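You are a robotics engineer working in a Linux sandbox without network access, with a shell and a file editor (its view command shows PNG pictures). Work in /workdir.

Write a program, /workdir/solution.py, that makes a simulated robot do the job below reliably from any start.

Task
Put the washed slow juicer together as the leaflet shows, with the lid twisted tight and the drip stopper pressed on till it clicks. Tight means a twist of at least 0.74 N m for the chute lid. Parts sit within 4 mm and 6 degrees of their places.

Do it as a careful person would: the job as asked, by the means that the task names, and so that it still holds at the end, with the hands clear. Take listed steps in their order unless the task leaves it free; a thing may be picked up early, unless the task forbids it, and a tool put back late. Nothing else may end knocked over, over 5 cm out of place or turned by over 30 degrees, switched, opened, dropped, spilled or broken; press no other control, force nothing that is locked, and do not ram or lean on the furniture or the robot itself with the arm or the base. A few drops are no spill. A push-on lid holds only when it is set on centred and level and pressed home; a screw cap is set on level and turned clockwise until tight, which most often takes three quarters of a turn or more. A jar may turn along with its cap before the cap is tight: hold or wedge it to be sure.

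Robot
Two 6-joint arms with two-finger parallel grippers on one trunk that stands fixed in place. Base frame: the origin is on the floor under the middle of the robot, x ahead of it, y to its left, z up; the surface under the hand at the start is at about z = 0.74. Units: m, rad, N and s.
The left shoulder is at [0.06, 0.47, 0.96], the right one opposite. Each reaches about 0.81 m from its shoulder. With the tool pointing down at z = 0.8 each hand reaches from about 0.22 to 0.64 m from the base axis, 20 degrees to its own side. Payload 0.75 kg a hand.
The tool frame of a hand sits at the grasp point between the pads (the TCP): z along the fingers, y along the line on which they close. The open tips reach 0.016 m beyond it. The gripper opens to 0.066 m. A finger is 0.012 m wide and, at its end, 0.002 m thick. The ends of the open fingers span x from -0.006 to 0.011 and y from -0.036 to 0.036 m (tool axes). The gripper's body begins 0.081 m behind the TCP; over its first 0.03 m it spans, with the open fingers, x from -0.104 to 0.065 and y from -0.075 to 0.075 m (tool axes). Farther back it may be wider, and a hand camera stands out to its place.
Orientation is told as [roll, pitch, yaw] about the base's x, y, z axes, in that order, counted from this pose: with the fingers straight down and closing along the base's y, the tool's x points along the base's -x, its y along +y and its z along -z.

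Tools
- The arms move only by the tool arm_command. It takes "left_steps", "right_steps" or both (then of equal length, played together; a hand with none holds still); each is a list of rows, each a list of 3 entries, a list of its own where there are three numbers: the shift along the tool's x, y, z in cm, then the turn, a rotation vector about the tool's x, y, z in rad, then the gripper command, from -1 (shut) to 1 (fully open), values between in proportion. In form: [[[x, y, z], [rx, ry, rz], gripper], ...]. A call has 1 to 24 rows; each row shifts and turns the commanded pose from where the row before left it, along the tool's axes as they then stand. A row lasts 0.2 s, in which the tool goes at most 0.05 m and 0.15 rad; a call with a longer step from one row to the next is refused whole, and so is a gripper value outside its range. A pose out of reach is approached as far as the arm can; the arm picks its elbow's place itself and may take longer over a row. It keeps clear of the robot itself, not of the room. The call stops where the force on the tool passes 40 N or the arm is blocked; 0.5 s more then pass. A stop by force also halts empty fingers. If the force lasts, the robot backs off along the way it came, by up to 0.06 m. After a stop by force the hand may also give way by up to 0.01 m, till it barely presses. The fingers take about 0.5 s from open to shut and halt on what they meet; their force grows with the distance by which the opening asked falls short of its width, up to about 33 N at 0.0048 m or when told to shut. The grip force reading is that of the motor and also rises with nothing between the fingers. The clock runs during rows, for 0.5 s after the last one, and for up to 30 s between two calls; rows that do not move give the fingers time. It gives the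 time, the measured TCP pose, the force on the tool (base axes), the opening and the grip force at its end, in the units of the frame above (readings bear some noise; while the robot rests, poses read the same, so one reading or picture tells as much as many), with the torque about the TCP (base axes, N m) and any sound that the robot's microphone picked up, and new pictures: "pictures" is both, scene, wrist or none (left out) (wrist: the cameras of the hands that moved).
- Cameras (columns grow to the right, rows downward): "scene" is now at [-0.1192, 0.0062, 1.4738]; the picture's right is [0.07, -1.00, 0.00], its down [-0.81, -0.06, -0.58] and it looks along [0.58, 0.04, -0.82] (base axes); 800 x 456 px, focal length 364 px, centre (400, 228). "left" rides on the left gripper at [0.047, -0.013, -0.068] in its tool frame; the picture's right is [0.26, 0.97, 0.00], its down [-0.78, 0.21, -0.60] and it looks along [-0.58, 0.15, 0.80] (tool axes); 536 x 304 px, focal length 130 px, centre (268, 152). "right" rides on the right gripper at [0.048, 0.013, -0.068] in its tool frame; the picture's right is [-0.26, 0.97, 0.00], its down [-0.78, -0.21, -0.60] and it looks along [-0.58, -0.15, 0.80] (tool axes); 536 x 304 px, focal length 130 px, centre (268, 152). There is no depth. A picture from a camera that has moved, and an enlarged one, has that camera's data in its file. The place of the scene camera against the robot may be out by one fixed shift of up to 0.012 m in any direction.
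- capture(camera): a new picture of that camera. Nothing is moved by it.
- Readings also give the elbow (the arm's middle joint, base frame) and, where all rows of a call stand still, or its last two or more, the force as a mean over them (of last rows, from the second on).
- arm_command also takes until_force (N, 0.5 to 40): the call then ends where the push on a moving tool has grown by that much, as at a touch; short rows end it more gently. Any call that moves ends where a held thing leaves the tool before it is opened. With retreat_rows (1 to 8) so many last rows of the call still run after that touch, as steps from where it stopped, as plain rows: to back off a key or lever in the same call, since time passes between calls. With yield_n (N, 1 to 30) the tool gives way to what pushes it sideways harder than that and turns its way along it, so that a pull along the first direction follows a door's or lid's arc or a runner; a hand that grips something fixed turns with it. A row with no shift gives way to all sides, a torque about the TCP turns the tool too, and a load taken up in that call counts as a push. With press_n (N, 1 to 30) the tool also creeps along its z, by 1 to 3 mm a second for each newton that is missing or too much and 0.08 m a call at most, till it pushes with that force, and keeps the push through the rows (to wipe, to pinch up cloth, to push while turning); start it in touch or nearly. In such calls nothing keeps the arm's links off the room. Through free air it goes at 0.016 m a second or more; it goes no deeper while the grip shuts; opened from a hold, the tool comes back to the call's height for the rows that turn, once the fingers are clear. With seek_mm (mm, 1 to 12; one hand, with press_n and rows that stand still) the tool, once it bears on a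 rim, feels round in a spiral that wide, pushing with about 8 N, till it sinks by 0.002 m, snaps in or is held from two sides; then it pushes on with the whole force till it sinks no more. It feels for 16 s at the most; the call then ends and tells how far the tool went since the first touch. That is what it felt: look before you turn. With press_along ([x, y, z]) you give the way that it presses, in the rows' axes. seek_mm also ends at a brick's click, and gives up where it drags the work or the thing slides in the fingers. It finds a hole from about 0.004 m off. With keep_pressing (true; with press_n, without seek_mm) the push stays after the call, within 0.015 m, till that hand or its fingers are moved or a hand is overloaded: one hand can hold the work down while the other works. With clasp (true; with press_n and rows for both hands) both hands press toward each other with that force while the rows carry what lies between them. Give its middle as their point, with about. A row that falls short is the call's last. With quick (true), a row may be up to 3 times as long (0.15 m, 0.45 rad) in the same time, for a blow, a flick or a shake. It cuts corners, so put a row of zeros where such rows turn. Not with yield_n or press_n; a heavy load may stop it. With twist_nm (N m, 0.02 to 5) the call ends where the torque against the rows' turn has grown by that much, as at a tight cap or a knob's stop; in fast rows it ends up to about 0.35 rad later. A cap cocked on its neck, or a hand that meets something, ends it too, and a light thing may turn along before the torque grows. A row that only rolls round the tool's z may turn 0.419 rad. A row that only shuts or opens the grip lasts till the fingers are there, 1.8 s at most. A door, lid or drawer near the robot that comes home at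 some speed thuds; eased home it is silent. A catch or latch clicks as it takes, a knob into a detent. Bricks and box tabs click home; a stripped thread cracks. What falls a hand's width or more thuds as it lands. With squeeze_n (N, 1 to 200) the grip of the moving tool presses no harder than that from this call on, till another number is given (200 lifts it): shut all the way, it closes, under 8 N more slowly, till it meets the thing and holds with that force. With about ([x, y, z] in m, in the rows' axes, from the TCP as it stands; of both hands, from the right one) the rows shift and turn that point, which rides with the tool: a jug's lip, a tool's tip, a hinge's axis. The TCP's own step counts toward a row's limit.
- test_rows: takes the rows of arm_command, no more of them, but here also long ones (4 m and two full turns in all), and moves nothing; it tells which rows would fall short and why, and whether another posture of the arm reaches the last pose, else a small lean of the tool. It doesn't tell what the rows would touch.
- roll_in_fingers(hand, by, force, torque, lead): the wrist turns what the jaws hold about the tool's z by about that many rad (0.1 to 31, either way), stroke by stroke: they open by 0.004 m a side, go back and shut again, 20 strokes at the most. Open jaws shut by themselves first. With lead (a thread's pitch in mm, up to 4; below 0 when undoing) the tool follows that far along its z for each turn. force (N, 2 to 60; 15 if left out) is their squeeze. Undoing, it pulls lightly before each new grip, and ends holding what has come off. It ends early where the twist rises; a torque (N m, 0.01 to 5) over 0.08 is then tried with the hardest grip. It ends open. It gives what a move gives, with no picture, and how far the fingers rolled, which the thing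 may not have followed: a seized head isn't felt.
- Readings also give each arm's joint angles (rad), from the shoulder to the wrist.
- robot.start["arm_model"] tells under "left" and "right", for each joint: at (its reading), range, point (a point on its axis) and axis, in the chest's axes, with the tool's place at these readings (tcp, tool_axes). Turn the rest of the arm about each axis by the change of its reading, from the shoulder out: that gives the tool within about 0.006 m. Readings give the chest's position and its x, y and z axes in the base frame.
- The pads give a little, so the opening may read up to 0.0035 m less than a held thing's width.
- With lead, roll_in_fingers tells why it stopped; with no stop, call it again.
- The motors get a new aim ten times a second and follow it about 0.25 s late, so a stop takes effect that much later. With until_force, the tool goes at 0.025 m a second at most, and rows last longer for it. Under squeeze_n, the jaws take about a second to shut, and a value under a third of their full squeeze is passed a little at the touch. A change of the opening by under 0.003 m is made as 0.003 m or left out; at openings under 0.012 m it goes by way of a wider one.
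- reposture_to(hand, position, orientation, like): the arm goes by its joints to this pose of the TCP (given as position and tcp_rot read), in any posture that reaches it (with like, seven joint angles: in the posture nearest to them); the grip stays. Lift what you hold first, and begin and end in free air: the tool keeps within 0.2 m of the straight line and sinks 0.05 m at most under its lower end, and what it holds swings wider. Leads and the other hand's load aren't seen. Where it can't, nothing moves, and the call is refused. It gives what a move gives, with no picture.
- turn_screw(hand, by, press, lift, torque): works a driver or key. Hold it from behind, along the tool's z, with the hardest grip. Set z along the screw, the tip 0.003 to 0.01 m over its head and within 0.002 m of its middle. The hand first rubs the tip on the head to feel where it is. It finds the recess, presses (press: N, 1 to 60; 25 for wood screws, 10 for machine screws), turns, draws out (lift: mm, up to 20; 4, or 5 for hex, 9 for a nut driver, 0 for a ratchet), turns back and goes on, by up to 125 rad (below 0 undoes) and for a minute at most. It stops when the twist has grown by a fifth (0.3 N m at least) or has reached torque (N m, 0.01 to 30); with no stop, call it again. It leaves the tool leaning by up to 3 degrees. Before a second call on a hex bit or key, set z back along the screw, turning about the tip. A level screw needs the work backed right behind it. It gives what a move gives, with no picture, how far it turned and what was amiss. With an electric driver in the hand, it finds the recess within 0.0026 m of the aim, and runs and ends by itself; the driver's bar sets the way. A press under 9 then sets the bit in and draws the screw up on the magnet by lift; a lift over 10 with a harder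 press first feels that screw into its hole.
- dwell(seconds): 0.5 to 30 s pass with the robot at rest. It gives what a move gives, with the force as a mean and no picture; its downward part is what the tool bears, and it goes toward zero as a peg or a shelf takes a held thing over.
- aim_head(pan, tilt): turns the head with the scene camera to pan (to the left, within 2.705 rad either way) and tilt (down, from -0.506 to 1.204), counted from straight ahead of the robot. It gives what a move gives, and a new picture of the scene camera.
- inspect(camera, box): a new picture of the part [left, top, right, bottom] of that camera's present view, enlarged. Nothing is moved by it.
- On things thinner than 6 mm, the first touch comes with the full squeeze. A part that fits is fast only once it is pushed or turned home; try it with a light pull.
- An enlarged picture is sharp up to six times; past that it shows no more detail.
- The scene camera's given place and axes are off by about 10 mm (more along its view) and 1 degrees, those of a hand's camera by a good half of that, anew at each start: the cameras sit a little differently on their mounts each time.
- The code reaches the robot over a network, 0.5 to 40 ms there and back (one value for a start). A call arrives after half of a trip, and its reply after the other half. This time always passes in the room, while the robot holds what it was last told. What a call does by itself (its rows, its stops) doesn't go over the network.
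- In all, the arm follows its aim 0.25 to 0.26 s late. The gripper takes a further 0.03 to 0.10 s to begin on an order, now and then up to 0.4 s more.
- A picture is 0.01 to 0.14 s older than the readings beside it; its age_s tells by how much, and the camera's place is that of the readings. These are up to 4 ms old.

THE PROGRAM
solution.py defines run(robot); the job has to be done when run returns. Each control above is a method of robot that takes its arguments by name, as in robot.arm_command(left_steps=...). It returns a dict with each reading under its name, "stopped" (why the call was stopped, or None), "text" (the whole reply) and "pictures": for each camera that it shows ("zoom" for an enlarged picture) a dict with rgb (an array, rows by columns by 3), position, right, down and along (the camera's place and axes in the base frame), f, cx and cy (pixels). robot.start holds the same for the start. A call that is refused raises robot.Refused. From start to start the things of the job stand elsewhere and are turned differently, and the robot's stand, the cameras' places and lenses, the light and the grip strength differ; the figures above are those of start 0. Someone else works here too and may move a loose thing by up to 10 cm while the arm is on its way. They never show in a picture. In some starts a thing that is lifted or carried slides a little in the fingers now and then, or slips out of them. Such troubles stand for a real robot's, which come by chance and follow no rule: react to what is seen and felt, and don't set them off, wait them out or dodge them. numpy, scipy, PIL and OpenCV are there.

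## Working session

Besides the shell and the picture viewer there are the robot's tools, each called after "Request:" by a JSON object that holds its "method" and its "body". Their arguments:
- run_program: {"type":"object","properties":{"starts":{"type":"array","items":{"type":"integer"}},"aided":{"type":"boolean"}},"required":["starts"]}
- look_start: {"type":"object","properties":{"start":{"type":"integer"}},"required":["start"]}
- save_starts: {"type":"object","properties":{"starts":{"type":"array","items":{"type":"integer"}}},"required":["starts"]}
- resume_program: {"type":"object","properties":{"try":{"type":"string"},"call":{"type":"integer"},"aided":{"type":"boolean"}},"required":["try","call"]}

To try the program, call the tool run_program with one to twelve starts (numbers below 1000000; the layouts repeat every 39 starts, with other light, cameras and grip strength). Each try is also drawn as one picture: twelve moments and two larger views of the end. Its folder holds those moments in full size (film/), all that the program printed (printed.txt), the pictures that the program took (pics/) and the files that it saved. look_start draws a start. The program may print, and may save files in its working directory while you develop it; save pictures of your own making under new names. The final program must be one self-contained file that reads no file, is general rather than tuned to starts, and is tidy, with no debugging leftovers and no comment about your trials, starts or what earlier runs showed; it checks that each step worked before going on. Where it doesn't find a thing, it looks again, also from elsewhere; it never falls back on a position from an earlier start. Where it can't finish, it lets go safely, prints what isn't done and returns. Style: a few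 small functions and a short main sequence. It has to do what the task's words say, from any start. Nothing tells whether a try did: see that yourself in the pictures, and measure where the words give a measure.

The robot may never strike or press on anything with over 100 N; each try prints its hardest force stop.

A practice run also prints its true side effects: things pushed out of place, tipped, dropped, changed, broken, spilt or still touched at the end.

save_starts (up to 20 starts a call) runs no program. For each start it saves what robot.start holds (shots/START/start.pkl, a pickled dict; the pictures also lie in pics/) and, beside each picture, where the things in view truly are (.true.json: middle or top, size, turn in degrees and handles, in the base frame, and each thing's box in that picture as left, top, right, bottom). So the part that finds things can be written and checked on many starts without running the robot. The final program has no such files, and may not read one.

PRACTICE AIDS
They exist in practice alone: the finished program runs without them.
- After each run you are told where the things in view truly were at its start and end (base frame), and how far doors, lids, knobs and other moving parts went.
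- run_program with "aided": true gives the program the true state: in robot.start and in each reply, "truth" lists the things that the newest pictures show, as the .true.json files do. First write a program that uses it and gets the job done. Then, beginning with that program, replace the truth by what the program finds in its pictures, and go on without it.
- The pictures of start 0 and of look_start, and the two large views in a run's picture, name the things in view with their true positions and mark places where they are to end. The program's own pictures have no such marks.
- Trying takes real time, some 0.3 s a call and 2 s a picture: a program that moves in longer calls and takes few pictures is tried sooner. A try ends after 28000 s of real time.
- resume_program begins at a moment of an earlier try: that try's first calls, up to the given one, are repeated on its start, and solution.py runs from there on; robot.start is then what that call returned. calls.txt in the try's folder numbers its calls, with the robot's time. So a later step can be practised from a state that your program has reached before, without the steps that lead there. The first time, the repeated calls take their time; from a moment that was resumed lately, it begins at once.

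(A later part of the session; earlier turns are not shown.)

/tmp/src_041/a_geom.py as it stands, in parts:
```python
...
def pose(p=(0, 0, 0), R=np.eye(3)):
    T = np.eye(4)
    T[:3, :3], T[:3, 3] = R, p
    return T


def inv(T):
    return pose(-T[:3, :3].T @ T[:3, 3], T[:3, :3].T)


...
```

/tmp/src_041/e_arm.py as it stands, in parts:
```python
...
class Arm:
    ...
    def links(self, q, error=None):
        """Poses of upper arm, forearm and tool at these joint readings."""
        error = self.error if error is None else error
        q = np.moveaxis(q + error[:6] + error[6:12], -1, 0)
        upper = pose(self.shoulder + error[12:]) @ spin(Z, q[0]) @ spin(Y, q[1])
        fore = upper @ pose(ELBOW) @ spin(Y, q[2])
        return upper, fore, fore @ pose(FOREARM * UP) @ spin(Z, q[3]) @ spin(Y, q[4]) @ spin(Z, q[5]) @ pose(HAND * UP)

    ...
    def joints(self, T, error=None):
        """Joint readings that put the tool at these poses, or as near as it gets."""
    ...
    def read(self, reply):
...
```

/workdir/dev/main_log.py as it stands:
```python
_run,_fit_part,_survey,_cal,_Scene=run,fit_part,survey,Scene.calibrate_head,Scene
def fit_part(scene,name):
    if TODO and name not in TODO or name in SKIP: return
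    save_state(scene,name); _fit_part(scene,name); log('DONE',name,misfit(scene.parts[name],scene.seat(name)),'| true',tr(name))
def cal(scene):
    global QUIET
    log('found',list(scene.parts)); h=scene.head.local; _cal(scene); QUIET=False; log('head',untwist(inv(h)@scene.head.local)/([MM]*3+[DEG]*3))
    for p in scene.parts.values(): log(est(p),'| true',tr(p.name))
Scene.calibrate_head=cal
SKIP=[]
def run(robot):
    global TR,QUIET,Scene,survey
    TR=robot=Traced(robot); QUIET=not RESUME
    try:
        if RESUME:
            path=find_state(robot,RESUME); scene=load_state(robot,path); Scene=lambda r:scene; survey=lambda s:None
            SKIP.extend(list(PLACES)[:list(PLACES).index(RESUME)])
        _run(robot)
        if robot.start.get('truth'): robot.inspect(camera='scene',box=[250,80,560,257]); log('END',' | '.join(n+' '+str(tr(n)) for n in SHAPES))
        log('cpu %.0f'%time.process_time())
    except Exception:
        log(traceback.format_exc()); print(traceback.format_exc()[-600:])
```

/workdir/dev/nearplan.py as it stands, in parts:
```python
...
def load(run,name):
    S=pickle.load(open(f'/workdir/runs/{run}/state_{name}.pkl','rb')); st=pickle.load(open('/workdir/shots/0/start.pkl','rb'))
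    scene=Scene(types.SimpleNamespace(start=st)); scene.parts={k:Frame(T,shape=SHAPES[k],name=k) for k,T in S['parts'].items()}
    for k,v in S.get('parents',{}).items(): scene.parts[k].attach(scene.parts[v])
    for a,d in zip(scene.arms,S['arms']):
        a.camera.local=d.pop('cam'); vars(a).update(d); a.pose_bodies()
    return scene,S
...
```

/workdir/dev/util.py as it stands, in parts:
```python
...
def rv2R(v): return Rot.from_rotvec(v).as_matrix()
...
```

```bash
cd /workdir; cat runs/041_start25/pics/068_zoom.json; echo; cat runs/041_start25/pics/000_right.json; echo; cat dev/fake.py; cat dev/build.py; ls dev; cat src/c_vision.py
```

```text
{"position": [0.4412, -0.0252, 0.8907], "right": [-0.5411, 0.8254, 0.1609], "down": [0.5124, 0.172, 0.8413], "along": [0.6668, 0.5377, -0.5159], "f": 227.6, "cx": 275.0, "cy": 219.6, "age_s": 0.022}
{"position": [0.2245, -0.0839, 1.1328], "right": [0.249, 0.9683, -0.0183], "down": [0.7841, -0.1905, 0.5908], "along": [0.5686, -0.1615, -0.8066], "f": 130.1, "cx": 268.0, "cy": 152.0, "age_s": 0.045}
# runs solution.py against a kinematic stand-in (no pictures) to catch plain errors
import sys,pickle,json,types,os; sys.path.insert(0,'/workdir/dev'); import util, numpy as np
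from scipy.spatial.transform import Rotation as Rot
os.makedirs('/tmp/fake'+sys.argv[1],exist_ok=True); os.chdir('/tmp/fake'+sys.argv[1])
G={}; exec(compile(open('/workdir/solution.py').read(),'solution.py','exec'),G)
class Robot:
    Refused=ValueError
    def __init__(s,st):
        s.start=pickle.load(open(f'/workdir/shots/{st}/start.pkl','rb')); s.start['truth']=json.load(open(f'/workdir/shots/{st}/pics/000_scene.true.json'))['things']
        if len(sh:=st_shift)==3:
            c,n=np.cos(np.radians(sh[2])),np.sin(np.radians(sh[2]))
            for t in s.start['truth']:
                x,y=t['centre'][0]-.5,t['centre'][1]; t['centre'][:2]=.5+c*x-n*y+sh[0],n*x+c*y+sh[1]; t['yaw']+=sh[2]
        s.r={k:v for k,v in s.start.items() if k not in('pictures',)}; s.start['text']='';s.r.update(text='',stopped=None); s.w=0; s.A={}; s.cmd={}
    def arm_command(s,**k):
        for h in('left','right'):
            if h+'_steps' in k:
                A=s.A.setdefault(h,G['Arm'](s,h,1 if h=='left' else -1)); p,R=s.cmd.get(h) or util.pose(s.r,h); assert len(k[h+'_steps'])<=24
                for d,v,g in k[h+'_steps']:
                    assert np.linalg.norm(d)<=5 and np.linalg.norm(v)<=.15,(d,v)
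                    p=p+R@np.array(d)/100; R=R@util.rv2R(v); s.r['time']+=.2
                    aim=A.joints(G['pose'](p,R)); A.q=A.q.clip(aim-G['SLACK'],aim+G['SLACK'])
                s.cmd[h]=p,R; T=A.links(A.q)[2]; p,R=T[:3,3],T[:3,:3]
                s.r[h+'_position']=p; s.r[h+'_tcp_rot']=Rot.from_matrix(R@util.D).as_euler('xyz'); s.r[h+'_grip_width']=max((g+1)*.033,s.w if g==-1 else 0)
        s.r['time']+=.5
        s.r['text']='heard: snap'
        s.r['stopped']=None
        if 'twist_nm' in k:
            s.tw=getattr(s,'tw',0)+1; s.r['stopped']='torque' if s.tw>2 else None
        if s.r['stopped']: s.cmd={}
        return dict(s.r)
    def aim_head(s,**k): return dict(s.r,pictures=s.start['pictures'])
    def inspect(s,camera,box): return dict(s.r,pictures={'zoom':s.start['pictures'][camera]})
for st in sys.argv[1:]:
    tag=st; st,*st_shift=st.split(','); st_shift=[float(v) for v in st_shift]; rb=Robot(st)
    G['fit']=G['_fit']=lambda sights,free,search=True:(G['collections'].defaultdict(lambda:1.,{G['Frame']():1.}),np.eye(6*len(free))*1e-6)
    G['View'].find_edges=lambda s,w=0:None; G['overlay']=lambda v,b:v.rgb
    G['Scene'].orient=lambda s,p:None; G['shows']=lambda s,p:True; G['has_gone']=lambda v,p,l=0:False
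    def fa(scene):
        for n in G['SHAPES']: scene.parts[n]=G['Frame'](G['true_pose'](n),shape=G['SHAPES'][n],name=n)
    G['Scene'].find_all=fa; G['View'].since=lambda s,e,b:s; G['recover']=lambda sc,v,n:sc.parts.__setitem__(n,sc.lost.pop(n))
    g=G.setdefault('_grasp',G['grasp'])
    def grasp(arm,part): rb.w=arm.hold.grip.width/1e3; g(arm,part)
    G['grasp']=grasp
    G['run'](rb); print(tag,'time',round(rb.r['time']),'calls',G['TR'].n,[l.strip() for l in open('log.txt') if 'TROUBLE' in l],'none',[l.split()[3] for l in open('log.txt') if 'PLAN' in l and 'None' in l],'worst',max((float(l.split('cost ')[1].split()[0]),l.split()[3]) for l in open('log.txt') if ' cost ' in l and 'PLAN seal' not in l),flush=True)
import sys,glob
# build.py [main-file [resume-state [parts,...]]]
a=sys.argv[1:]
s='\n\n'.join(open(f).read().rstrip('\n')+'\n' for f in sorted(glob.glob('/workdir/src/*.py')))
if a:
    s+='\n\n'+open('/workdir/dev/hooks.py').read()+'\nRESUME=%r\nTODO=%r\n'%(a[1] if len(a)>1 and a[1]!='-' else None,a[2].split(',') if len(a)>2 else None)+open('/workdir/dev/%s.py'%a[0]).read()
open('/workdir/solution.py','w').write(s); compile(s,'s','exec')
__pycache__
an1.py
an2.py
an3.py
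an4.py
bask.py
bias.py
build.py
cal.py
cal2.py
cal3.py
cal4.py
cal5.py
calf.py
caught.py
dims_auger.pkl
dims_base.pkl
dims_basket.pkl
dims_drum.pkl
dims_lid.pkl
dims_pot.pkl
dims_pusher.pkl
dropset.py
dropshow.py
droptest.py
drumhead.py
drumhead2.py
err.pkl
exp1.py
exp2.py
exp3.py
fake.py
farlid.py
farlid2.py
findtest.py
flip22.py
hooks.py
ledge.py
lib.py
lidstats.py
lieplan.py
look7.py
main_aided.py
main_caught.py
main_collect.py
main_drop.py
main_fric.py
main_lie.py
main_log.py
main_onlid.py
main_probe.py
main_twist.py
models0.py
mont.py
mounttest.py
mounttest2.py
nearplan.py
o1.txt
o2.txt
picsof.py
planseal.py
plantest.py
probefit.py
probefit2.py
probefit3.py
rec22.py
rect.py
sealcol.py
sealgeo.py
sealrel.py
set22.py
sheet.py
show.py
squash.py
squash2.py
squash3.py
stats.py
stiff.py
stiff2.py
surv.py
tracktest.py
util.py
way4.py
# ---------------------------------------------------------------- fitting shapes to pictures

BINS = 12  # edge directions told apart
TRUST = 0.5  # weight of one edge point, since neighbours err together


class View:
    """A picture, the frame of its camera, and for each pixel and direction the nearest edge."""

    def __init__(self, picture, camera, blockers=(), columns=(0, None)):
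        self.rgb, self.f = picture["rgb"][:, slice(*columns)].copy(), picture["f"]
        self.centre = np.array([picture["cx"] - columns[0], picture["cy"]]) - 0.5
        self.size = np.array(self.rgb.shape[1::-1])
        self.camera, self.blockers = camera, list(blockers)
        self.find_edges()

    def find_edges(self, within=True):
        image = cv2.GaussianBlur(self.rgb.astype(np.float32), (0, 0), 0.9)
        gx, gy = (cv2.Scharr(image, -1, k, 1 - k, scale=1 / 32) for k in (1, 0))
        xx, yy, xy = (gx * gx).sum(2), (gy * gy).sum(2), (gx * gy).sum(2)
        strength = np.sqrt(np.hypot(xx - yy, 2 * xy) / 3)
        angle = np.arctan2(2 * xy, xx - yy) / 2
        v, u = np.indices(strength.shape, np.float32)
        c, s = np.cos(angle), np.sin(angle)
        ahead, behind = (cv2.remap(strength, u + k * c, v + k * s, cv2.INTER_LINEAR) for k in (1, -1))
        aside = np.minimum(*(cv2.remap(strength, u + k * c, v + k * s, cv2.INTER_LINEAR) for k in (3, -3)))
        gain = 11 / np.sqrt(image.mean(2) + 12)
        crisp = gain * (strength - aside) / max(1.0, 1.8 * np.percentile((gain * strength)[::3, ::3], 40))
        edge = (strength >= ahead) & (strength > behind) & (crisp > 1) & within
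        edge[:2], edge[-2:], edge[:, :2], edge[:, -2:] = False, False, False, False
        offset = (ahead - behind) / (2 * (2 * strength - ahead - behind) + 1e-6)
        self.nearest, self.first = np.zeros((BINS,) + edge.shape, np.uint16), np.zeros(BINS, int)
        found, count = [np.array([[-1e4, -1e4, 0]], np.float32)], 0
        for k in range(BINS):
            mine = edge & (np.abs(wrap(2 * (angle - k * np.pi / BINS))) < 2 * 16 * DEG)
            if mine.any():
                self.nearest[k], self.first[k] = cv2.distanceTransformWithLabels(
                    (~mine).astype(np.uint8), cv2.DIST_L2, 5, labelType=cv2.DIST_LABEL_PIXEL)[1], count
                found.append(np.c_[u[mine] + offset[mine] * c[mine], v[mine] + offset[mine] * s[mine],
                                   np.clip(crisp[mine] / 2.5, 0, 1)])
                count += mine.sum()
        self.found = np.concatenate(found).astype(np.float32)

    def since(self, earlier, blockers):
        """This view with only those edges that lie where it differs from an earlier one."""
        now, then = (cv2.GaussianBlur(view.rgb.astype(np.float32), (0, 0), 2) for view in (self, earlier))
        changed = np.abs(now - then).max(2) > 7 + 0.06 * then.max(2)
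        news = copy.copy(self)
        news.blockers = blockers
        news.find_edges(cv2.dilate(changed.astype(np.uint8), np.ones((5, 5))) > 0)
        return news

    def project(self, points):
        x = apply(inv(self.camera.T), points)
        return self.f * x[..., :2] / np.maximum(x[..., 2:], 1e-3) + self.centre

    def inside(self, uv, margin=3):
        return ((uv > margin) & (uv < self.size - 1 - margin)).all(-1)

    def misses(self, uv, normal):
        """For model points: the way to the nearest like edge along the normal, its distance and strength."""
        k = np.rint(np.arctan2(normal[..., 1], normal[..., 0]) * BINS / np.pi).astype(int) % BINS
        pixel = np.clip(np.rint(uv), 0, self.size - 1).astype(int)
        hit = self.found[self.first[k] + self.nearest[k, pixel[..., 1], pixel[..., 0]]]
        du, dv = hit[..., 0] - uv[..., 0], hit[..., 1] - uv[..., 1]
        across = du * normal[..., 0] + dv * normal[..., 1]
        along = np.maximum(np.abs(dv * normal[..., 0] - du * normal[..., 1]) - 1.5, 0)
        return across, np.hypot(across, along), hit[..., 2]

    def outline(self, body, others=(), step=5.0, alone=False):
        """The visible edge points of a body in the world, with their tangents."""
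        T, eye = body.T, self.camera.p
        spacing = step * max(np.linalg.norm(eye - T[:3, 3]), 0.08) / self.f
        pieces = [piece.edges(apply(inv(T), eye), spacing) for piece in body.shape]
        points, tangents = (np.concatenate([np.zeros((0, 3))] + [p for piece in pieces for p in piece[k]])
                            for k in (0, 1))
        points, tangents = apply(T, points), tangents @ T[:3, :3].T
        keep = self.inside(self.project(points)) & ((points - eye) @ self.camera.T[:3, 2] > 0.02)
        points, tangents = points[keep], tangents[keep]
        for other in [body] if alone else dict.fromkeys([body, *others, *self.blockers]):
            back = inv(other.T)
            for piece in other.shape:
                keep = ~piece.hides(apply(back, eye), apply(back, points))
                points, tangents = points[keep], tangents[keep]
        return points, tangents

    def normals(self, points, tangents):
        t = unit(self.project(points + 1e-4 * tangents) - self.project(points))
        return np.stack([t[..., 1], -t[..., 0]], -1)

    def meets(self, body, **options):
        """For each visible edge point of a body: the distance to the nearest like edge, and its strength."""
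        points, tangents = self.outline(body, **options)
        return self.misses(self.project(points), self.normals(points, tangents))[1:]


class Contour:
    """The edge points of some bodies in one view, and how they move with the free frames."""

    def __init__(self, view, bodies, free):
        uv, normal, motion, self.owner = [], [], [], []
        camera = view.camera.T
        for body in bodies:
            points, tangents = view.outline(body, bodies)
            x = apply(inv(camera), points)
            lens = np.zeros((len(x), 2, 3))
            lens[:, 0, 0] = lens[:, 1, 1] = 1
            lens[:, :, 2] = -x[:, :2] / x[:, 2:]
            lens = lens @ camera[:3, :3].T * (view.f / x[:, 2])[:, None, None]
            columns = []
            for frame in free:
                sign = (frame in body.chain()) - (frame in view.camera.chain())
                axes = sign * frame.T[:3, :3]
                swing = np.cross(axes.T[None], (points - frame.p)[:, None]).transpose(0, 2, 1)
                columns += [lens @ axes, lens @ swing]
            uv.append(view.project(points)), normal.append(view.normals(points, tangents))
            motion.append(np.concatenate(columns, 2))
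            self.owner += [body] * len(points)
        self.view, self.uv, self.normal, self.motion = view, *map(np.concatenate, (uv, normal, motion))

    def misses(self, changes, every=1):
        motion = self.motion[::every]
        moved = (changes @ motion.reshape(-1, motion.shape[2]).T).reshape(len(changes), -1, 2)
        return self.view.misses(self.uv[::every] + moved, self.normal[::every])


def agreement(distance, strength, scale):
    return strength / (1 + (distance / scale) ** 2) ** 2


def descend(contours, changes, prior, offset, scales):
    """Robust Gauss-Newton steps from many starting points at once. Returns the best end and its information."""
    rows = np.concatenate([np.einsum("ni,nik->nk", c.normal, c.motion) for c in contours])
    for scale in scales:
        across, distance, strength = (np.concatenate(v, 1) for v in zip(*(c.misses(changes) for c in contours)))
        weight = agreement(distance, strength, scale)
        weighted = rows.T[None] * (TRUST * weight / scale ** 2)[:, None]
        information = weighted @ rows + prior
        pull = (weighted @ across[..., None])[..., 0] - (changes + offset) @ prior
        changes = changes + np.linalg.solve(information, pull[..., None])[..., 0]
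    score = weight.sum(1) - 1.5 * (((changes + offset) @ prior) * (changes + offset)).sum(1)
    return changes[score.argmax()], information[score.argmax()]


def fit(sights, free, search=True):
    """Move the free frames (frame: covariance along its axes) until the bodies match the pictures.
    sights lists (view, bodies). Returns the share of each body's edges that was found, and the covariance left."""
    covariance = block_diag(*free.values())
    prior = np.linalg.inv(covariance)
    before = {frame: frame.local for frame in free}
    for scales in ([8, 6, 4, 4, 3, 2, 2, 1.5], [3, 2, 2, 1.5, 1.5], [1.5, 1.2, 1.2])[0 if search else 1:]:
        contours = [c for c in (Contour(view, bodies, free) for view, bodies in sights if bodies) if len(c.uv)]
        count = sum(len(c.uv) for c in contours)
        if count < 12:
            return collections.defaultdict(float), covariance
        offset = np.concatenate([untwist(inv(before[frame]) @ frame.local) for frame in free])
        changes = np.zeros((1, len(prior)))
        if scales[0] > 3:
            tries = RANDOM.normal(size=(3000, len(prior))) @ np.linalg.cholesky(covariance).T
            tries *= RANDOM.uniform(0.3, 1.4, (len(tries), 1))
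            score = np.concatenate([sum(agreement(*c.misses(some, 1 + count // 250)[1:], 8).sum(1) for c in contours)
                                    for some in np.split(tries, 10)])
            changes = np.r_[changes, tries[np.argsort(-score)[:30]]]
        best, information = descend(contours, changes, prior, offset, scales)
        for frame, change in zip(free, best.reshape(-1, 6)):
            frame.local = frame.local @ twist(change)
    found = collections.defaultdict(list)
    for c in contours:
        for body, near in zip(c.owner, c.misses(best[None])[1][0] < 1.3):
            found[body].append(near)
    shares = {body: sum(near) / max(len(near), 20) for body, near in found.items()}
    return collections.defaultdict(float, shares), np.linalg.inv(information)


def camera_pose(picture):
    u, _, v = np.linalg.svd(np.c_[picture["right"], picture["down"], picture["along"]])
    return pose(picture["position"], u @ v)
```

```bash
cd /workdir; cat src/g_find.py; cat dev/log.py 2>/dev/null | head -150
```

```text
# ---------------------------------------------------------------- finding parts

WORKTOP = np.array([(0.18, -0.68), (0.79, 0.68)])
KEYED = ("base", "drum")  # the other parts are round
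# How far a part may be from where it is thought to be: in mm along its axes, and in degrees about them.
STANDING, FALLEN, ASKEW = ((3, 3, 0), (0, 0, 3)), ((5, 5, 5), (9, 9, 3)), ((9, 9, 9), (12, 12, 9))
HELD, SLID = ((0.7,) * 3, (1.5,) * 3), ((5,) * 3, (10,) * 3)
SEATED, CAUGHT = ((2, 2, 3), (2, 2, 2)), ((2, 2, 3), (8, 8, 2))


def shows(shares, part):
    """Whether enough of a part's edges were found. Those of clear parts are faint."""
    return shares[part] > (0.42 if part.name in ("beaker", "drum") else 0.55)


def stands(part):
    return abs(part.p[2] - TABLE) < MM and lean_of(part.T) < DEG


def bounds(part):
    return apply(part.T, hull_of(part.name).corners)


def loosely(part, mm, degrees, pivot=(0, 0, 0)):
    """A covariance for a part's pose; it tilts about a point of its own."""
    lever, heading = np.eye(6), degrees[2] if part.name in KEYED else 0
    lever[:3, 3:] = np.cross(np.eye(3), pivot)
    return lever @ spread(np.array(mm), np.array([*degrees[:2], heading])) @ lever.T


def grid(low, high, step):
    x, y = (np.linspace(a, b, 2 * math.ceil((b - a) / step) + 1)[1::2] for a, b in zip(low, high))
    return np.array(box(x, y, [0]))


def fallen(name):
    """The poses in which a part can lie on the table, other than upright."""
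    profile = np.concatenate([piece.rz for piece in SHAPES[name] if isinstance(piece, Lathe) and not piece.at.any()])
    hull = ConvexHull(np.r_[profile, profile * [-1, 1]])
    for ends, (r, z, height) in zip(hull.points[hull.simplices], hull.equations):
        if r > -1e-6 and z > -0.99 and np.linalg.norm(ends[0] - ends[1]) > 0.3 * np.ptp(profile[:, 1]):
            rest = pose(-height * UP) @ spin(Y, math.acos(-z))
            yield from spin(Z, np.arange(0, 360, 15 if z < 0.99 else 360) * DEG) @ rest


def tints(view, name, points):
    """How the colours seen at these points differ from a part's own, as logarithms."""
    uv = view.project(points)
    u, v = uv[view.inside(uv)].astype(int).T
    return np.log((view.rgb[v, u] + 5.0) / np.add(COLOURS[name], 5))


def likeness(view, part, within):
    """How well edges and colour bear out that a part is where it is thought to be: 0 to 1."""
    points, tangents = view.outline(part)
    if len(points) < 12:
        return 0
    found = np.sum(view.misses(view.project(points), view.normals(points, tangents))[1] < within)
    whole = len(view.outline(part, alone=True)[0])
    tint = np.median(tints(view, part.name, np.r_[points, apply(part.T, part.shape[0].surface(4 * MM))]), 0)
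    return found / (0.6 * len(points) + 0.4 * whole) / (1 + (tint.std() / 0.17) ** 4 + (tint.mean() / 0.7) ** 4)


def has_gone(view, part, least=0.45):
    """Whether the view shows the place of a part, but not the part."""
    distances = view.meets(part)[0]
    return len(distances) > 15 and np.mean(distances < 2) < least


def candidates(view, shape, poses, offsets):
    """Slide a shape from each pose by each offset. Returns the poses where most of its edges are met, best first."""
    found = []
    for T in poses:
        points, tangents = view.outline(Frame(T, shape=shape), step=9, alone=True)
        if len(points) > 8:
            every = 1 + len(points) // 90
            points, tangents = points[::every], tangents[::every]
            misses = view.misses(view.project(points + offsets[:, None]), view.normals(points, tangents))
            score = agreement(*misses[1:], 4).mean(1)
            found.append((score.max(), shifted(T, offsets[score.argmax()])))
    return [T for _, T in sorted(found, key=lambda entry: -entry[0])]


def perches(view, part, seat):
    """The poses, level or aslant, in which a part best matches a view as caught above its seat."""
    middle, top = pose(hull_of(part.name).middle[2] * UP), PLACES[part.name].halts[-1][0]
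    tilts = [twist(np.r_[0, 0, 0, axis]) for lean in (0.01, 0.25, 0.5, 0.75, 1) for axis in ring(lean, 0, 1)]
    poses = [shifted(seat @ middle @ tilt @ inv(middle), top / 2 * MM * UP) for tilt in tilts[11:]]
    offsets = np.array(box((-2, 0, 2), (-2, 0, 2), np.arange(-top / 2, top / 2, 1.5))) * MM
    skin = part.shape[0].surface(4 * MM)
    return [T for T in candidates(view, part.shape, poses, offsets)
            if np.sum(tints(view, part.name, apply(T, skin)).std(1) < 0.25) > 0.2 * len(skin)][:3]


def clashes(part, others):
    middle = apply(part.T, [hull_of(part.name).middle])
    return any(hull_of(other.name).distance(apply(inv(other.T), middle))[0] < 0 for other in others)


def guesses(view, name, area, down=False, others=(), count=12):
    """Poses of a part that match a view in an area of the table, standing or fallen down, clear of the others."""
    distance = np.linalg.norm(view.camera.p - np.r_[area.mean(0), TABLE])
    tile, keyed, rests = 0.13 * distance, name in KEYED, list(fallen(name)) if down else [np.eye(4)]
    poses = [shifted(rest, middle + TABLE * UP) for middle, rest in itertools.product(grid(*area, tile), rests)]
    offsets = grid([-tile / 2] * 2, [tile / 2] * 2, 4 * distance / view.f)
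    for T in candidates(view, SHAPES[name][:1] if keyed else SHAPES[name], poses, offsets)[:count]:
        part = Frame(T, shape=SHAPES[name], name=name)
        if clashes(part, others):
            continue
        if keyed:
            turned = [Frame(P, shape=part.shape, name=name) for P in T @ spin(Z, np.arange(0, 360, 10) * DEG)]
            part = max(turned, key=lambda guess: likeness(view, guess, 5))
        fit([(view, [part])], {part: loosely(part, *(FALLEN if down else STANDING))}, search=False)
        yield part


def search(view, name, area, down=False, others=()):
    """The best of the guesses, and how well it matches."""
    best = (0, None)
    for part in guesses(view, name, area, down, others):
        best = max(best, (likeness(view, part, 2), part), key=lambda entry: entry[0])
        if best[0] > 0.88:
            break
    return best


def explains(view, part):
    """How well a part accounts for a view: its edges are there, and its outline takes in many of the view's."""
    sides = ConvexHull(view.project(bounds(part))).equations
    return likeness(view, part, 2) * np.mean((view.found[:, :2] @ sides[:, :2].T + sides[:, 2]).max(1) < 3)


def trace(news, name):
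    """The few poses, standing or fallen, in which a part best accounts for what has changed in a view."""
    finds, best = list(guesses(news, name, WORKTOP, count=6)), []
    if not any(likeness(news, part, 2) > 0.9 for part in finds):
        finds += guesses(news, name, WORKTOP, down=True, count=40)
    for part in sorted(finds, key=lambda part: -explains(news, part)):
        rival = all(part.T[:3, 2] @ other.T[:3, 2] < 0.8 and np.linalg.norm(part.p - other.p) < 0.13 for other in best)
        if rival and likeness(news, part, 2) > 0.3:
            best.append(part)
    return best[:4]
```

```bash
cd /workdir; cat dev/hooks.py
```

```text
# ---------------------------------------------------------------- development only
import os, pickle, sys, time, traceback
np.set_printoptions(precision=1, suppress=True, linewidth=200)
NAMES={'juicer motor base':'base','juice beaker':'beaker','pulp pot':'pot','froth sieve':'sieve','juicer drum':'drum','shaft seal':'seal','wiper cage':'cage','strainer basket':'basket','juicer auger':'auger','fruit hopper':'hopper','fruit pusher':'pusher','drip stopper':'stopper','chute lid':'lid'}
OFF=dict(drum=(-.002,.0112,0),base=(0,.024,0))
class Traced:
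    def __init__(s,robot):
        s.robot=robot; s.start=robot.start; s.Refused=robot.Refused; s.n=0; s.truth={}; s.t=0; s.cost=collections.Counter(); s.cnt=collections.Counter(); s.note(robot.start); s.f=open('log.txt','w'); s.raw=open('raw.txt','w')
    def note(s,r):
        s.t=r.get('time',s.t)
        for t in r.get('truth',[]):
            if t['name'] in NAMES: s.truth[NAMES[t['name']]]=t
    def __getattr__(s,k):
        def call(**a):
            t0=time.time(); r=getattr(s.robot,k)(**a); s.cost[k+a.get('camera','')]+=time.time()-t0; s.cnt[k+a.get('camera','')]+=1; s.n+=1; s.note(r); s.last=r
            print(s.n,k,{x:(y if 'steps' not in x else len(y)) for x,y in a.items()},'\n',r['text'],file=s.raw,flush=True)
            extra=[l for l in r['text'].split('\n') if l and not l.startswith(('time','left','right','chest','head pan','stops so far'))]
            if k!='inspect' and extra: log('   !',k,' | '.join(extra)[:300])
            return r
        return call
def log(*a): print('%d %.0fs'%(TR.n,TR.t),*a,file=TR.f,flush=True)
def tr(name):
    t=TR.truth.get(name); return t and '%.0f %.0f z%.0f..%.0f t%s y%.0f'%(*np.array(t['centre'][:2])*1e3,*(np.array(t['foot_top_z'])-.74)*1e3,t['tilt'],t['yaw'])
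def est(p):
    return '%s %.1f %.1f z%.1f t%.1f y%.0f'%(p.name,*apply(p.T,np.r_[0,0,hull_of(p.name).middle[2]]-OFF.get(p.name,(0,0,0)))[:2]*1e3,(p.p[2]-.74)*1e3,lean_of(p.T)/DEG,yaw_of(p.T)/DEG)
def overlay(view,bodies):
    im=view.rgb.copy()
    for b in bodies:
        p,t=view.outline(b,bodies,7)
        if not len(p): continue
        uv=view.project(p); d=view.misses(uv,view.normals(p,t))[1]
        for (u,v),e in zip(uv,d): cv2.circle(im,(int(u*16),int(v*16)),14,(0,255,0) if e<1.3 else (255,0,255),-1,cv2.LINE_AA,4)
    return im
_fit=fit
def fit(sights,free,search=True):
    before={f:f.local for f in free}; t0=time.process_time(); shares,doubt=_fit(sights,free,search)
    if len(sights)<=3 and not QUIET and sights[0][0].size[0]<1000 and search:
        log('  fit',' '.join('%s:%.2f'%(b.name[:4] or 'f',v) for b,v in shares.items()),'|',' '.join('%s %s'%(f.name or 'hand',untwist(inv(before[f])@f.local)/([MM]*3+[DEG]*3)) for f in free),'%.1fs'%(time.process_time()-t0))
        if len(sights)==2: log('     per view',[['%s %d %.2f'%(f.name,len(d),np.mean(d<1.3)) for d in [v.meets(f)[0]] if len(d)] for v,b in sights for f in free if f.name])
        ims=[overlay(v,b) for v,b in sights]; H=max(i.shape[0] for i in ims)
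        im=np.hstack([cv2.resize(i,(i.shape[1]*H//i.shape[0],H)) for i in ims]); cv2.imwrite('fit%03d.jpg'%TR.n,im[...,::-1],[1,85])
        for f in free:
            if f.name and TR.truth: log('     ',est(f),'| true',tr(f.name))
    return shares,doubt
QUIET=False
def _wrap(name):
    f=getattr(Arm,name)
    def g(self,*a,**k):
        n=TR.n; target=a[-1] if name=='glide' else a[0]
        try: return f(self,*a,**k)
        finally:
          d=target[:3,3]-self.hand.p
          if TR.n>n: log('  '+name,self.name[0],'x%d'%(TR.n-n),'miss',d*1e3,'%.1fdeg'%(np.linalg.norm(untwist(inv(self.hand.T)@target)[3:])/DEG),'F',np.array(self.reply[self.name+'_contact_force']),'Mz',self.reply[self.name+'_moment'][2],'w%.1f'%(self.width*1e3))
    setattr(Arm,name,g)
_wrap('glide'); _wrap('trim')
_plan=plan_move
def plan_move(rooms,name,*a):
    t0=time.process_time(); p=_plan(rooms,name,*a)
    log('PLAN',name,p and '%s lean %.0f flip %d pinch %d cost %.1f drop %.0f'%(p.arm.name,180-lean_of(p.hold.pose)/DEG,p.hold.pose[2,0]>0,p.hold.grip.radius>0,p.cost,p.drop),'%.1fs'%(time.process_time()-t0)); return p
def save_state(scene,tag):
    S=dict(n=TR.n,head=scene.head.local,lens={k:dict(v,rgb=np.broadcast_to(np.uint8(0),v['rgb'].shape[:2]+(0,))) for k,v in scene.lenses.items()},truth=TR.truth,parts={k:p.T for k,p in scene.parts.items()},parents={k:p.parent.name for k,p in scene.parts.items() if p.parent},
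      arms=[{k:getattr(a,k) for k in('error','doubt','lead','opening','q')}|dict(cam=a.camera.local) for a in scene.arms])
def load_state(robot,path):
    S=pickle.load(open(path,'rb')); robot.start=dict(robot.start,pictures=S['lens']); scene=Scene(robot); scene.head.local=S['head']; TR.truth={**S['truth'],**TR.truth}
    scene.parts={k:Frame(T,shape=SHAPES[k],name=k) for k,T in S['parts'].items()}
    for k,v in S.get('parents',{}).items(): scene.parts[k].attach(scene.parts[v])
    for a,d in zip(scene.arms,S['arms']):
        a.camera.local=d.pop('cam'); vars(a).update(d); a.pose_bodies()
    TR.n=S['n']; return scene
def true_pose(n):
    t=TR.truth[n]; return pose(np.r_[t['centre'][:2],.74])@spin(Z,t['yaw']*DEG)@pose(OFF.get(n,(0,0,0)))
def find_state(robot,tag=None):
    import glob
    q=np.r_[[Arm(types_ns(robot),n,k).q for n,k in(('left',1),('right',-1))]]
    best=min((np.abs(np.array([a['q'] for a in pickle.load(open(f,'rb'))['arms']])-q).max()-1e-9*int(f.split('/')[3][:3]),f) for f in glob.glob('/workdir/runs/*/state_%s.pkl'%(tag or '*')))
    log('state',best); return best[1]
def types_ns(robot):
    import types,pickle
    st=dict(robot.start); st['pictures']=pickle.load(open('/workdir/shots/0/start.pkl','rb'))['pictures']; return types.SimpleNamespace(start=st)

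def _trace(owner,name,show=lambda a,r:''):
    f=globals()[name] if owner is None else getattr(owner,name)
    def g(*a,**k):
        t0=time.process_time()
        try: r=f(*a,**k)
        except Exception as e:
            if not getattr(e,'logged',0): e.logged=1; log('TROUBLE in',name,type(e).__name__,e)
            raise
        log('-',name,show(a,r),'%.1fs'%(time.process_time()-t0)); return r
    globals().__setitem__(name,g) if owner is None else setattr(owner,name,g)
_trace(None,'trace',lambda a,r:'%s %s | true %s'%(a[1],['%.2f '%likeness(a[0],p,2)+est(p) for p in r],tr(a[1])))
_trace(Scene,'choose',lambda a,r:est(r))
_trace(Scene,'confirm',lambda a,r:'%s %s'%(r,est(a[1])))
_trace(Scene,'find',lambda a,r:'%s %s %s | true %s'%(a[2],r,r and est(a[0].parts[a[2]]),tr(a[2])))
_mount=Scene.calibrate_mount
def _m(self,arm,views):
    global QUIET
    QUIET=True; g=arm.camera.local; _mount(self,arm,views); cv2.imwrite('mount_%s.jpg'%arm.name,np.hstack([overlay(v,arm.fingers) for v in views])[...,::-1]); QUIET=False; log('mount',arm.name,untwist(inv(g)@arm.camera.local)/([MM]*3+[DEG]*3))
Scene.calibrate_mount=_m
_trace(Scene,'lose',lambda a,r:a[1].name)
_trace(None,'plan_touch',lambda a,r:'%s lean %.0f cost %.1f'%(r.arm.name,180-lean_of(r.hold.pose)/DEG,r.cost))
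_trace(None,'line_up',lambda a,r:'%s %s misfit %s'%(a[1].arm.held.name,a[3:],misfit(a[1].arm.held,a[2])))
_trace(None,'grasp',lambda a,r:'w%.1f g%s'%(a[0].width*1e3,a[0].reply[a[0].name+'_grip_force']))
_trace(None,'take_stock',lambda a,r:'%s misfit %s | true %s | base %s true %s'%(a[1],misfit(a[0].parts[a[1]],a[0].seat(a[1])),tr(a[1]),est(a[0].parts['base']),tr('base')))
_trace(None,'turn_lid',lambda a,r:str(r))
for _n in 'pick_up set_down put_aside press_stopper tamp_seal twist_lid look_around clear_hands plan_part'.split(): _trace(None,_n)
def _travel(self,arm,target,f=Scene.travel):
    f(self,arm,target); log('  travel',arm.name[0],'miss %.0f'%(arm.miss(target)*1e3))
Scene.travel=_travel
def _bear(self,q,n,f=Arm.bear_down):
    f(self,q,n); log('  bear',n,'F',np.array(self.reply[self.name+'_contact_force']),'M',self.reply[self.name+'_moment'],'dz %.1f'%(1e3*(self.hand.p[2]-self.links(q)[2][2,3])))
Arm.bear_down=_bear
```

```bash
cd /workdir; cat > dev/replay.py <<'EOF'
# replay.py RUN [picture numbers before which the held thing leaves the tool]: runs the logging build on the pictures of an unaided try
import sys,json,glob,os,re; sys.path.insert(0,'/workdir/dev'); import util, numpy as np
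from PIL import Image
from scipy.spatial.transform import Rotation as Rot
run=sys.argv[1]; stops=[int(a) for a in sys.argv[2:]]
out='/tmp/replay_'+run; os.makedirs(out,exist_ok=True); os.chdir(out); [os.remove(f) for f in glob.glob('*')]
src='\n\n'.join(open(f).read() for f in sorted(glob.glob('/workdir/src/*.py')))+'\n'+open('/workdir/dev/hooks.py').read()+'\nRESUME=None\nTODO=None\n'+open('/workdir/dev/main_log.py').read()
G={}; exec(compile(src,'s.py','exec'),G); inv,pose,cam=G['inv'],G['pose'],G['camera_pose']
def pic(f):
    d=json.load(open(f[:-4]+'.json')); d['rgb']=np.array(Image.open(f).convert('RGB')); return d
P=f'/workdir/runs/{run}/pics/'
class Robot:
    Refused=ValueError
    def __init__(s):
        import pickle
        st=run.split('start')[1]; s.start=pickle.load(open(f'/workdir/shots/{st}/start.pkl','rb'))
        s.start['pictures']={k:pic(P+f'000_{k}.png') for k in('left','right','scene')}
        s.r={k:v for k,v in s.start.items() if k!='pictures'}; s.r.update(text='',stopped=None); s.start['text']=''
        s.files=[f for f in sorted(glob.glob(P+'*.png')) if '/000_' not in f]; s.cmd={}; s.w=0
        s.mount={h:inv(pose(*util.pose(s.r,h)))@cam(s.start['pictures'][h]) for h in('left','right')}
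    def arm_command(s,**k):
        h='left' if 'left_steps' in k else 'right'; p,R=s.cmd.get(h) or util.pose(s.r,h); s.r['stopped']=None
        for d,v,g in k[h+'_steps']: p=p+R@np.array(d)/100; R=R@util.rv2R(v); s.r['time']+=.2
        s.cmd[h]=p,R; n=int(os.path.basename(s.files[0])[:3]) if s.files else -1
        if s.files:
            T=cam(json.load(open(s.files[0][:-4]+'.json')))@inv(s.mount[h])
            if np.linalg.norm(T[:3,3]-p)<0.06: p,R=T[:3,3],T[:3,:3]
        if n in stops and len(k[h+'_steps'])>8 and g==-1 and s.w:
            s.r['stopped']='the held thing left the tool'; s.w=0; s.cmd.pop(h)
        s.r[h+'_position']=p; s.r[h+'_tcp_rot']=Rot.from_matrix(R@util.D).as_euler('xyz'); s.r[h+'_grip_width']=max((g+1)*.033,s.w if g==-1 else 0)
        return dict(s.r)
    def next(s,camera):
        f=s.files.pop(0); d=pic(f); head=np.linalg.norm(np.array(d['position'])-s.start['pictures']['scene']['position'])<0.15
        G['log']('   picture',os.path.basename(f)[:3]) if camera!='scene' else 0
        assert head==(camera=='scene'),('out of step at',f); return d
    def aim_head(s,**k): return dict(s.r,pictures={'scene':s.next('scene')})
    def inspect(s,camera,box): return dict(s.r,pictures={'zoom':s.next(camera)})
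rb=Robot(); g=G['grasp']
def grasp(arm,part): rb.w=(arm.hold.grip.width-2.6*(arm.hold.grip.width>10))/1e3; g(arm,part)
G['grasp']=grasp
if os.environ.get('PATCH'): exec(open(os.environ['PATCH']).read(),G)
G['run'](rb)
EOF
ls shots | tr '\n' ' '
```

```text
0 1 10 11 12 13 14 15 16 17 18 19 2 3 4 5 6 7 8 9 
```

Request:
{"method": "save_starts", "body": {"starts": [25,29]}}

```text
shots/25: start.pkl, pics/000_scene.true.json, pics/000_right.true.json, pics/000_left.true.json
shots/29: start.pkl, pics/000_scene.true.json, pics/000_right.true.json, pics/000_left.true.json
```

```bash
cd /workdir; export OMP_NUM_THREADS=1 OPENBLAS_NUM_THREADS=1; (python3 dev/replay.py 041_start29 111 > /tmp/r29.txt 2>&1 &) ; python3 dev/replay.py 041_start25 84 2>&1 | tail -5; cut -c1-220 /tmp/replay_041_start25/log.txt | grep -v "glide\|trim" | sed -n '24,200p'
```

```text
  File "/workdir/dev/replay.py", line 35, in next
    assert head==(camera=='scene'),('out of step at',f); return d
           ^^^^^^^^^^^^^^^^^^^^^^^
AssertionError: ('out of step at', '/workdir/runs/041_start25/pics/125_zoom.png')

28 10s    picture 033
30 12s   travel r miss 3
30 12s    picture 036
31 12s mount right [ 2.2  0.5 -3.4  0.4 -0.1  0. ]
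31 12s    picture 037
33 12s   fit stop:0.00 pot:0.72 push:0.65 hopp:0.29 siev:0.51 lid:0.88 base:0.60 beak:0.10 auge:0.24 f:0.40 | hand [ 1.1 -2.5  9.   2.   1.3 -4.7] 0.4s
33 12s      per view []
34 14s   travel r miss 3
34 14s STATE pot {'arm_command': '6:0s', 'aim_head': '1:0s', 'inspectscene': '21:1s', 'inspectleft': '3:0s', 'inspectright': '3:0s'} cpu 29 mem 214216
34 14s - clear_hands  0.0s
37 14s   fit base:0.91 | base [0.  0.2 0.  0.  0.  0. ] 0.2s
37 14s - take_stock pot misfit [229.6 -12.2   0. ] | true None | base base 557.5 75.4 z-0.0 t0.0 y-105 true None 1.6s
37 14s PLAN pot right lean 22 flip 0 pinch 0 cost 1.0 drop 0 0.2s
37 14s - plan_part  0.2s
38 17s   travel r miss 6
38 17s    picture 045
40 17s   fit pot:0.70 siev:0.40 lid:0.32 beak:0.70 f:0.51 f:0.43 | hand [-1.3 10.6 -2.3 -1.5  0.2 -0.2] pot [ 0.1 -0.1 -0.1 -0.  -0.   0. ] 0.4s
40 17s      per view [['pot 198 0.53'], ['pot 178 0.88']]
40 17s    picture 047
42 17s   fit pot:0.66 siev:0.31 lid:0.31 beak:0.73 f:0.53 f:0.57 | hand [-0.2 -0.7 -0.2  0.1 -0.1 -0.3] pot [-0.2  0.1  0.2 -0.  -0.   0. ] 0.4s
42 17s      per view [['pot 203 0.48'], ['pot 178 0.87']]
43 18s    picture 051
45 18s   fit pot:0.66 siev:0.41 lid:0.28 beak:0.81 f:0.43 f:0.60 | hand [-0.5  2.9  0.3 -0.4  0.  -0.4] pot [ 0.2 -0.1 -0.1 -0.  -0.   0. ] 0.4s
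45 18s      per view [['pot 210 0.45'], ['pot 146 0.97']]
46 18s    picture 054
48 18s   fit pot:0.60 siev:0.40 lid:0.29 beak:0.83 f:0.50 f:0.45 | hand [-0.5  0.5  0.7 -0.  -0.1 -0. ] pot [ 0. -0.  0. -0. -0.  0.] 0.3s
48 18s      per view [['pot 212 0.38'], ['pot 138 0.94']]
54 22s - grasp w55.4 g0.0 0.0s
55 23s    picture 065
57 23s   fit pot:0.21 siev:0.32 lid:0.22 beak:0.48 f:0.52 f:0.43 | hand [ 0.6 -1.6 -0.3  0.3  0.2 -0.4] pot [ 2.4 -4.3  1.1 -1.4 -1.4  0. ] 0.4s
57 23s      per view [['pot 159 0.11'], ['pot 159 0.30']]
57 23s   fit pot:0.24 siev:0.63 lid:0.62 beak:0.50 f:0.45 f:0.14 | hand [-0.6 -3.3  2.8  0.7  0.2 -2.4] pot [-0.2 -5.8  5.3 -0.7  0.3 -0. ] 0.4s
57 23s      per view [['pot 160 0.14'], ['pot 137 0.36']]
57 23s    picture 068
59 23s   fit pot:0.18 siev:0.41 lid:0.05 beak:0.20 | hand [11.   7.5  8.3 -1.4  2.1 -1. ] pot [ 0.6 -4.1 -0.6 -1.8 -1.1  0. ] 0.3s
59 23s      per view [['pot 152 0.18'], []]
59 23s   fit pot:0.23 siev:0.10 lid:0.07 beak:0.18 | hand [ 0.  -0.3  0.4  0.  -0.1  0.4] pot [ 0.7 -1.4 -1.8  1.3 -1.2  0. ] 0.3s
59 23s      per view [['pot 152 0.23'], []]
59 23s TROUBLE in pick_up Trouble the pot is not seen in the fingers
60 23s    picture 070
62 23s   fit pot:0.18 siev:0.33 lid:0.06 beak:0.16 | hand [23.6  9.8 14.9 -2.3  4.5 -2.2] pot [-0.  -2.  -0.1 -1.  -0.3  0. ] 0.3s
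62 23s      per view [['pot 151 0.18'], []]
62 23s   fit pot:0.25 siev:0.32 lid:0.06 beak:0.19 | hand [27.3 11.2 14.9 -2.8  4.7 -0. ] pot [ 1.6 10.   3.3  4.1 -1.5 -0. ] 0.3s
62 23s      per view [['pot 146 0.25'], []]
64 27s   travel r miss 7
64 27s    picture 074
66 27s   fit pot:0.21 push:0.08 siev:0.01 beak:0.06 | hand [-2.5  0.9 -1.8 -0.2 -0.4  0.2] pot [ 0.2 -0.8  0.  -0.4 -0.5  0. ] 0.2s
66 27s      per view [['pot 158 0.20'], []]
66 27s   fit pot:0.19 push:0.03 siev:0.00 beak:0.16 | hand [ 9.  -1.9  3.8  0.5  1.6  0.4] pot [ 1.3  6.1  0.2  3.  -1.4  0. ] 0.2s
66 27s      per view [['pot 159 0.19'], []]
70 29s - put_aside  2.2s
71 32s   travel r miss 4
71 32s - clear_hands  2.3s
73 32s - lose pot 0.0s
74 32s   fit base:0.90 | base [-0.   0.2  0.   0.   0.   0. ] 0.2s
74 32s - trace pot ['0.58 pot 446.0 -219.8 z26.4 t88.1 y-21', '0.44 pot 447.0 -220.1 z27.4 t91.4 y160', '0.43 pot 433.7 -215.2 z0.0 t0.0 y0', '0.36 pot 433.2 -215.3 z83.6 t178.5 y-84'] | true None 7.1s
75 32s   fit pot:0.26 | pot [-0.2 -0.1  0.   0.   0.   0. ] 0.1s
75 32s   fit pot:0.90 | pot [ 4.2 -0.4  3.2 -0.4 -0.5 -0. ] 0.1s
75 32s   fit pot:0.73 | pot [ 0.6  0.7 -0.3  0.7 -1.3  0. ] 0.1s
75 32s   fit pot:0.43 | pot [ 0.  -1.3 -5.1 -0.1  6.6  0. ] 0.1s
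75 32s   fit pot:0.55 | pot [-4.7  1.6  1.2  1.7  4.   0. ] 0.1s
75 32s - choose pot 449.1 -221.1 z22.3 t87.5 y-21 0.8s
76 32s   fit pot:0.89 | pot [ 0.3 -0.   0.3 -0.   0.  -0. ] 0.1s
76 32s - confirm True pot 449.4 -221.2 z22.0 t87.5 y-21 0.2s
76 32s - take_stock pot misfit [240.5   9.8  87.5] | true None | base base 557.5 75.4 z0.0 t0.0 y-105 true None 10.1s
76 32s PLAN pot right lean 52 flip 0 pinch 0 cost 2.4 drop 0 0.2s
76 32s - plan_part  0.2s
77 35s   travel r miss 6
77 35s    picture 092
79 35s   fit push:0.20 lid:0.81 beak:0.43 pot:0.84 f:0.29 f:0.00 | hand [-1.8 -2.2  5.6  2.2 -0.  -0.6] pot [-2.3  0.1 -0.2  0.2  2.1  0. ] 0.4s
79 35s      per view [['pot 165 0.78'], ['pot 159 0.89']]
79 35s    picture 094
81 35s   fit push:0.30 lid:0.85 beak:0.31 pot:0.87 f:0.08 f:0.16 | hand [ 0.6  1.   0.7  0.4  0.1 -0.1] pot [-1.4 -0.2 -1.  -0.2  0.3  0. ] 0.3s
81 35s      per view [['pot 157 0.87'], ['pot 159 0.87']]
82 36s    picture 097
84 36s   fit lid:0.94 beak:0.72 pot:0.83 f:0.37 f:0.43 | hand [ 0.6  1.4  0.8  0.7  0.2 -0. ] pot [-0.2 -0.  -0.5 -0.1 -0.4 -0. ] 0.3s
84 36s      per view [['pot 191 0.82'], ['pot 157 0.84']]
90 40s - grasp w55.4 g0.0 0.0s
91 41s    picture 103
93 41s   fit push:0.40 lid:0.95 beak:0.73 pot:0.18 f:0.50 f:0.22 | hand [0.9 1.2 0.4 0.4 0.1 0.2] pot [ 0.3 -2.8  2.6 -0.1 -0.8  0. ] 0.3s
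93 41s      per view [['pot 79 0.20'], ['pot 141 0.16']]
93 41s   fit push:0.60 lid:0.95 beak:0.89 pot:0.32 f:0.85 f:0.82 | hand [ 2.5  2.3 -0.6  1.5 -0.5  1. ] pot [-25.1  -4.4  -2.8  -1.2  13.4   0. ] 0.3s
93 41s      per view [['pot 93 0.19'], ['pot 145 0.40']]
93 41s    picture 108
95 41s   fit push:0.44 lid:0.14 beak:0.11 pot:0.23 | hand [ 4.6  2.7 -2.7 -0.5  0.9 -0.2] pot [ 1.6  1.9  4.5  1.  -2.2  0. ] 0.2s
95 41s      per view [['pot 78 0.22'], []]
95 41s   fit push:0.44 lid:0.14 beak:0.13 pot:0.32 | hand [ 4.7  2.2 -2.9 -0.8  0.9 -0.3] pot [-9.8 -8.4  0.1 -1.5  6.7 -0. ] 0.2s
95 41s      per view [['pot 79 0.32'], []]
95 41s TROUBLE in pick_up Trouble the pot is not seen in the fingers
96 41s    picture 111
98 41s   fit push:0.12 lid:0.20 beak:0.14 pot:0.03 | hand [ 0.4  3.3  0.2 -0.7 -0.1  0.3] pot [ 0.1 -0.   0.1 -0.1 -0.1 -0. ] 0.2s
98 41s      per view [['pot 77 0.03'], []]
98 41s   fit push:0.13 lid:0.18 beak:0.12 pot:0.23 | hand [-0.3  1.9 -1.9 -0.7 -0.  -0.3] pot [ 1.2  1.1  5.   1.  -2.   0. ] 0.2s
98 41s      per view [['pot 78 0.23'], []]
100 46s   travel r miss 8
100 46s    picture 119
102 46s   fit push:0.00 beak:0.32 pot:0.01 | hand [ 5.1 -1.8  1.8  0.2  0.7 -0.9] pot [-0.  0.  0.  0.  0.  0.] 0.2s
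102 46s      per view [['pot 75 0.01'], []]
102 46s   fit beak:0.36 pot:0.25 | hand [ 7.7 -1.6  2.   0.1  1.1 -1. ] pot [ -4.2 -10.7   4.3  -4.6   1.5  -0. ] 0.2s
102 46s      per view [['pot 68 0.24'], []]
106 49s - put_aside  1.7s
107 52s   travel r miss 4
107 52s - clear_hands  1.9s
107 52s TROUBLE in take_stock AssertionError ('out of step at', '/workdir/runs/041_start25/pics/125_zoom.png')
107 52s Traceback (most recent call last):
  File "s.py", line 1872, in run
  File "s.py", line 1731, in run
  File "s.py", line 1858, in fit_part
  File "s.py", line 1709, in fit_part
  File "s.py", line 1824, in g
  File "s.py", line 1660, in take_stock
  File "s.py", line 1162, in overview
  File "s.py", line 1753, in call
  File "/workdir/dev/replay.py", line 37, in inspect
    def inspect(s,camera,box): return dict(s.r,pictures={'zoom':s.next(camera)})
                                                                ~~~~~~^^^^^^^^
  File "/workdir/dev/replay.py", line 35, in next
    assert head==(camera=='scene'),('out of step at',f); return d
           ^^^^^^^^^^^^^^^^^^^^^^^
AssertionError: ('out of step at', '/workdir/runs/041_start25/pics/125_zoom.png')
```

```bash
cd /workdir; export OMP_NUM_THREADS=1 OPENBLAS_NUM_THREADS=1; python3 - <<'EOF'
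s=open('dev/replay.py').read()
s=s.replace("""        for d,v,g in k[h+'_steps']: p=p+R@np.array(d)/100; R=R@util.rv2R(v); s.r['time']+=.2
        s.cmd[h]=p,R;""","""        A=s.A.setdefault(h,G['Arm'](s,h,1 if h=='left' else -1))
        for d,v,g in k[h+'_steps']:
            p=p+R@np.array(d)/100; R=R@util.rv2R(v); s.r['time']+=.2
            aim=A.joints(pose(p,R)); A.q=A.q.clip(aim-G['SLACK'],aim+G['SLACK'])
        s.cmd[h]=p,R; T=A.links(A.q)[2]; p,R=T[:3,3],T[:3,:3];""").replace("s.cmd={}; s.w=0","s.cmd={}; s.w=0; s.A={}").replace("if np.linalg.norm(T[:3,3]-p)<0.06: p,R=T[:3,3],T[:3,:3]","if np.linalg.norm(T[:3,3]-p)<0.025: p,R=T[:3,3],T[:3,:3]; A.q=A.joints(T)")
open('dev/replay.py','w').write(s)
EOF
(python3 dev/replay.py 041_start29 111 > /tmp/r29.txt 2>&1 &) ; python3 dev/replay.py 041_start25 84 2>&1 | tail -1; cut -c1-200 /tmp/replay_041_start25/log.txt | grep -v "glide\|trim" | sed -n '/grasp/,$p' | grep -v "^  " | sed -e '/lose pot/,/plan_part/d'
```

```text
54 20s - grasp w55.4 g0.0 0.0s
55 20s    picture 065
57 20s   fit pot:0.61 siev:0.32 lid:0.70 beak:0.86 f:0.14 f:0.15 | hand [-3.4  0.3 -0.4  0.2 -0.5 -0.7] pot [-0.3 -2.3  4.   0.1  0.3  0. ] 0.3s
57 20s      per view [['pot 211 0.50'], ['pot 128 0.80']]
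57 20s - pick_up  3.7s
58 23s   travel r miss 4
58 23s    picture 068
60 23s   fit pot:0.53 lid:0.14 base:0.68 f:0.07 | hand [-4.4 -5.5 -2.5  0.5 -0.4  0.5] pot [ 1.8  1.5 -0.7  1.2 -2.1 -0. ] 0.4s
60 23s      per view [['pot 193 0.49'], ['pot 87 0.63']]
60 23s   fit pot:0.76 lid:0.50 base:0.65 f:0.14 | hand [-0.5 -3.2  1.5  0.8 -0.1  0.3] pot [ 2.   1.9 -0.8  5.7 -2.7 -0. ] 0.4s
60 23s      per view [['pot 192 0.97'], ['pot 82 0.24']]
65 27s    picture 070
67 27s   fit pot:0.74 lid:0.04 base:0.77 f:0.45 | hand [-4.9 -5.1 -3.3  0.8 -0.6  0.7] pot [-0. -0.  0. -0.  0.  0.] 0.4s
67 27s      per view [['pot 192 0.96'], ['pot 80 0.21']]
72 30s    picture 074
74 30s   fit pot:0.76 base:0.56 f:0.62 | hand [ 0.7 -4.3 -0.7  0.7  0.2  0. ] pot [ 0.  -0.1 -0.  -0.  -0.  -0. ] 0.6s
74 30s      per view [['pot 207 0.96'], ['pot 77 0.22']]
79 32s    picture 084
79 32s TROUBLE in line_up AssertionError ('out of step at', '/workdir/runs/041_start25/pics/084_zoom.png')
79 32s Traceback (most recent call last):
AssertionError: ('out of step at', '/workdir/runs/041_start25/pics/084_zoom.png')
```

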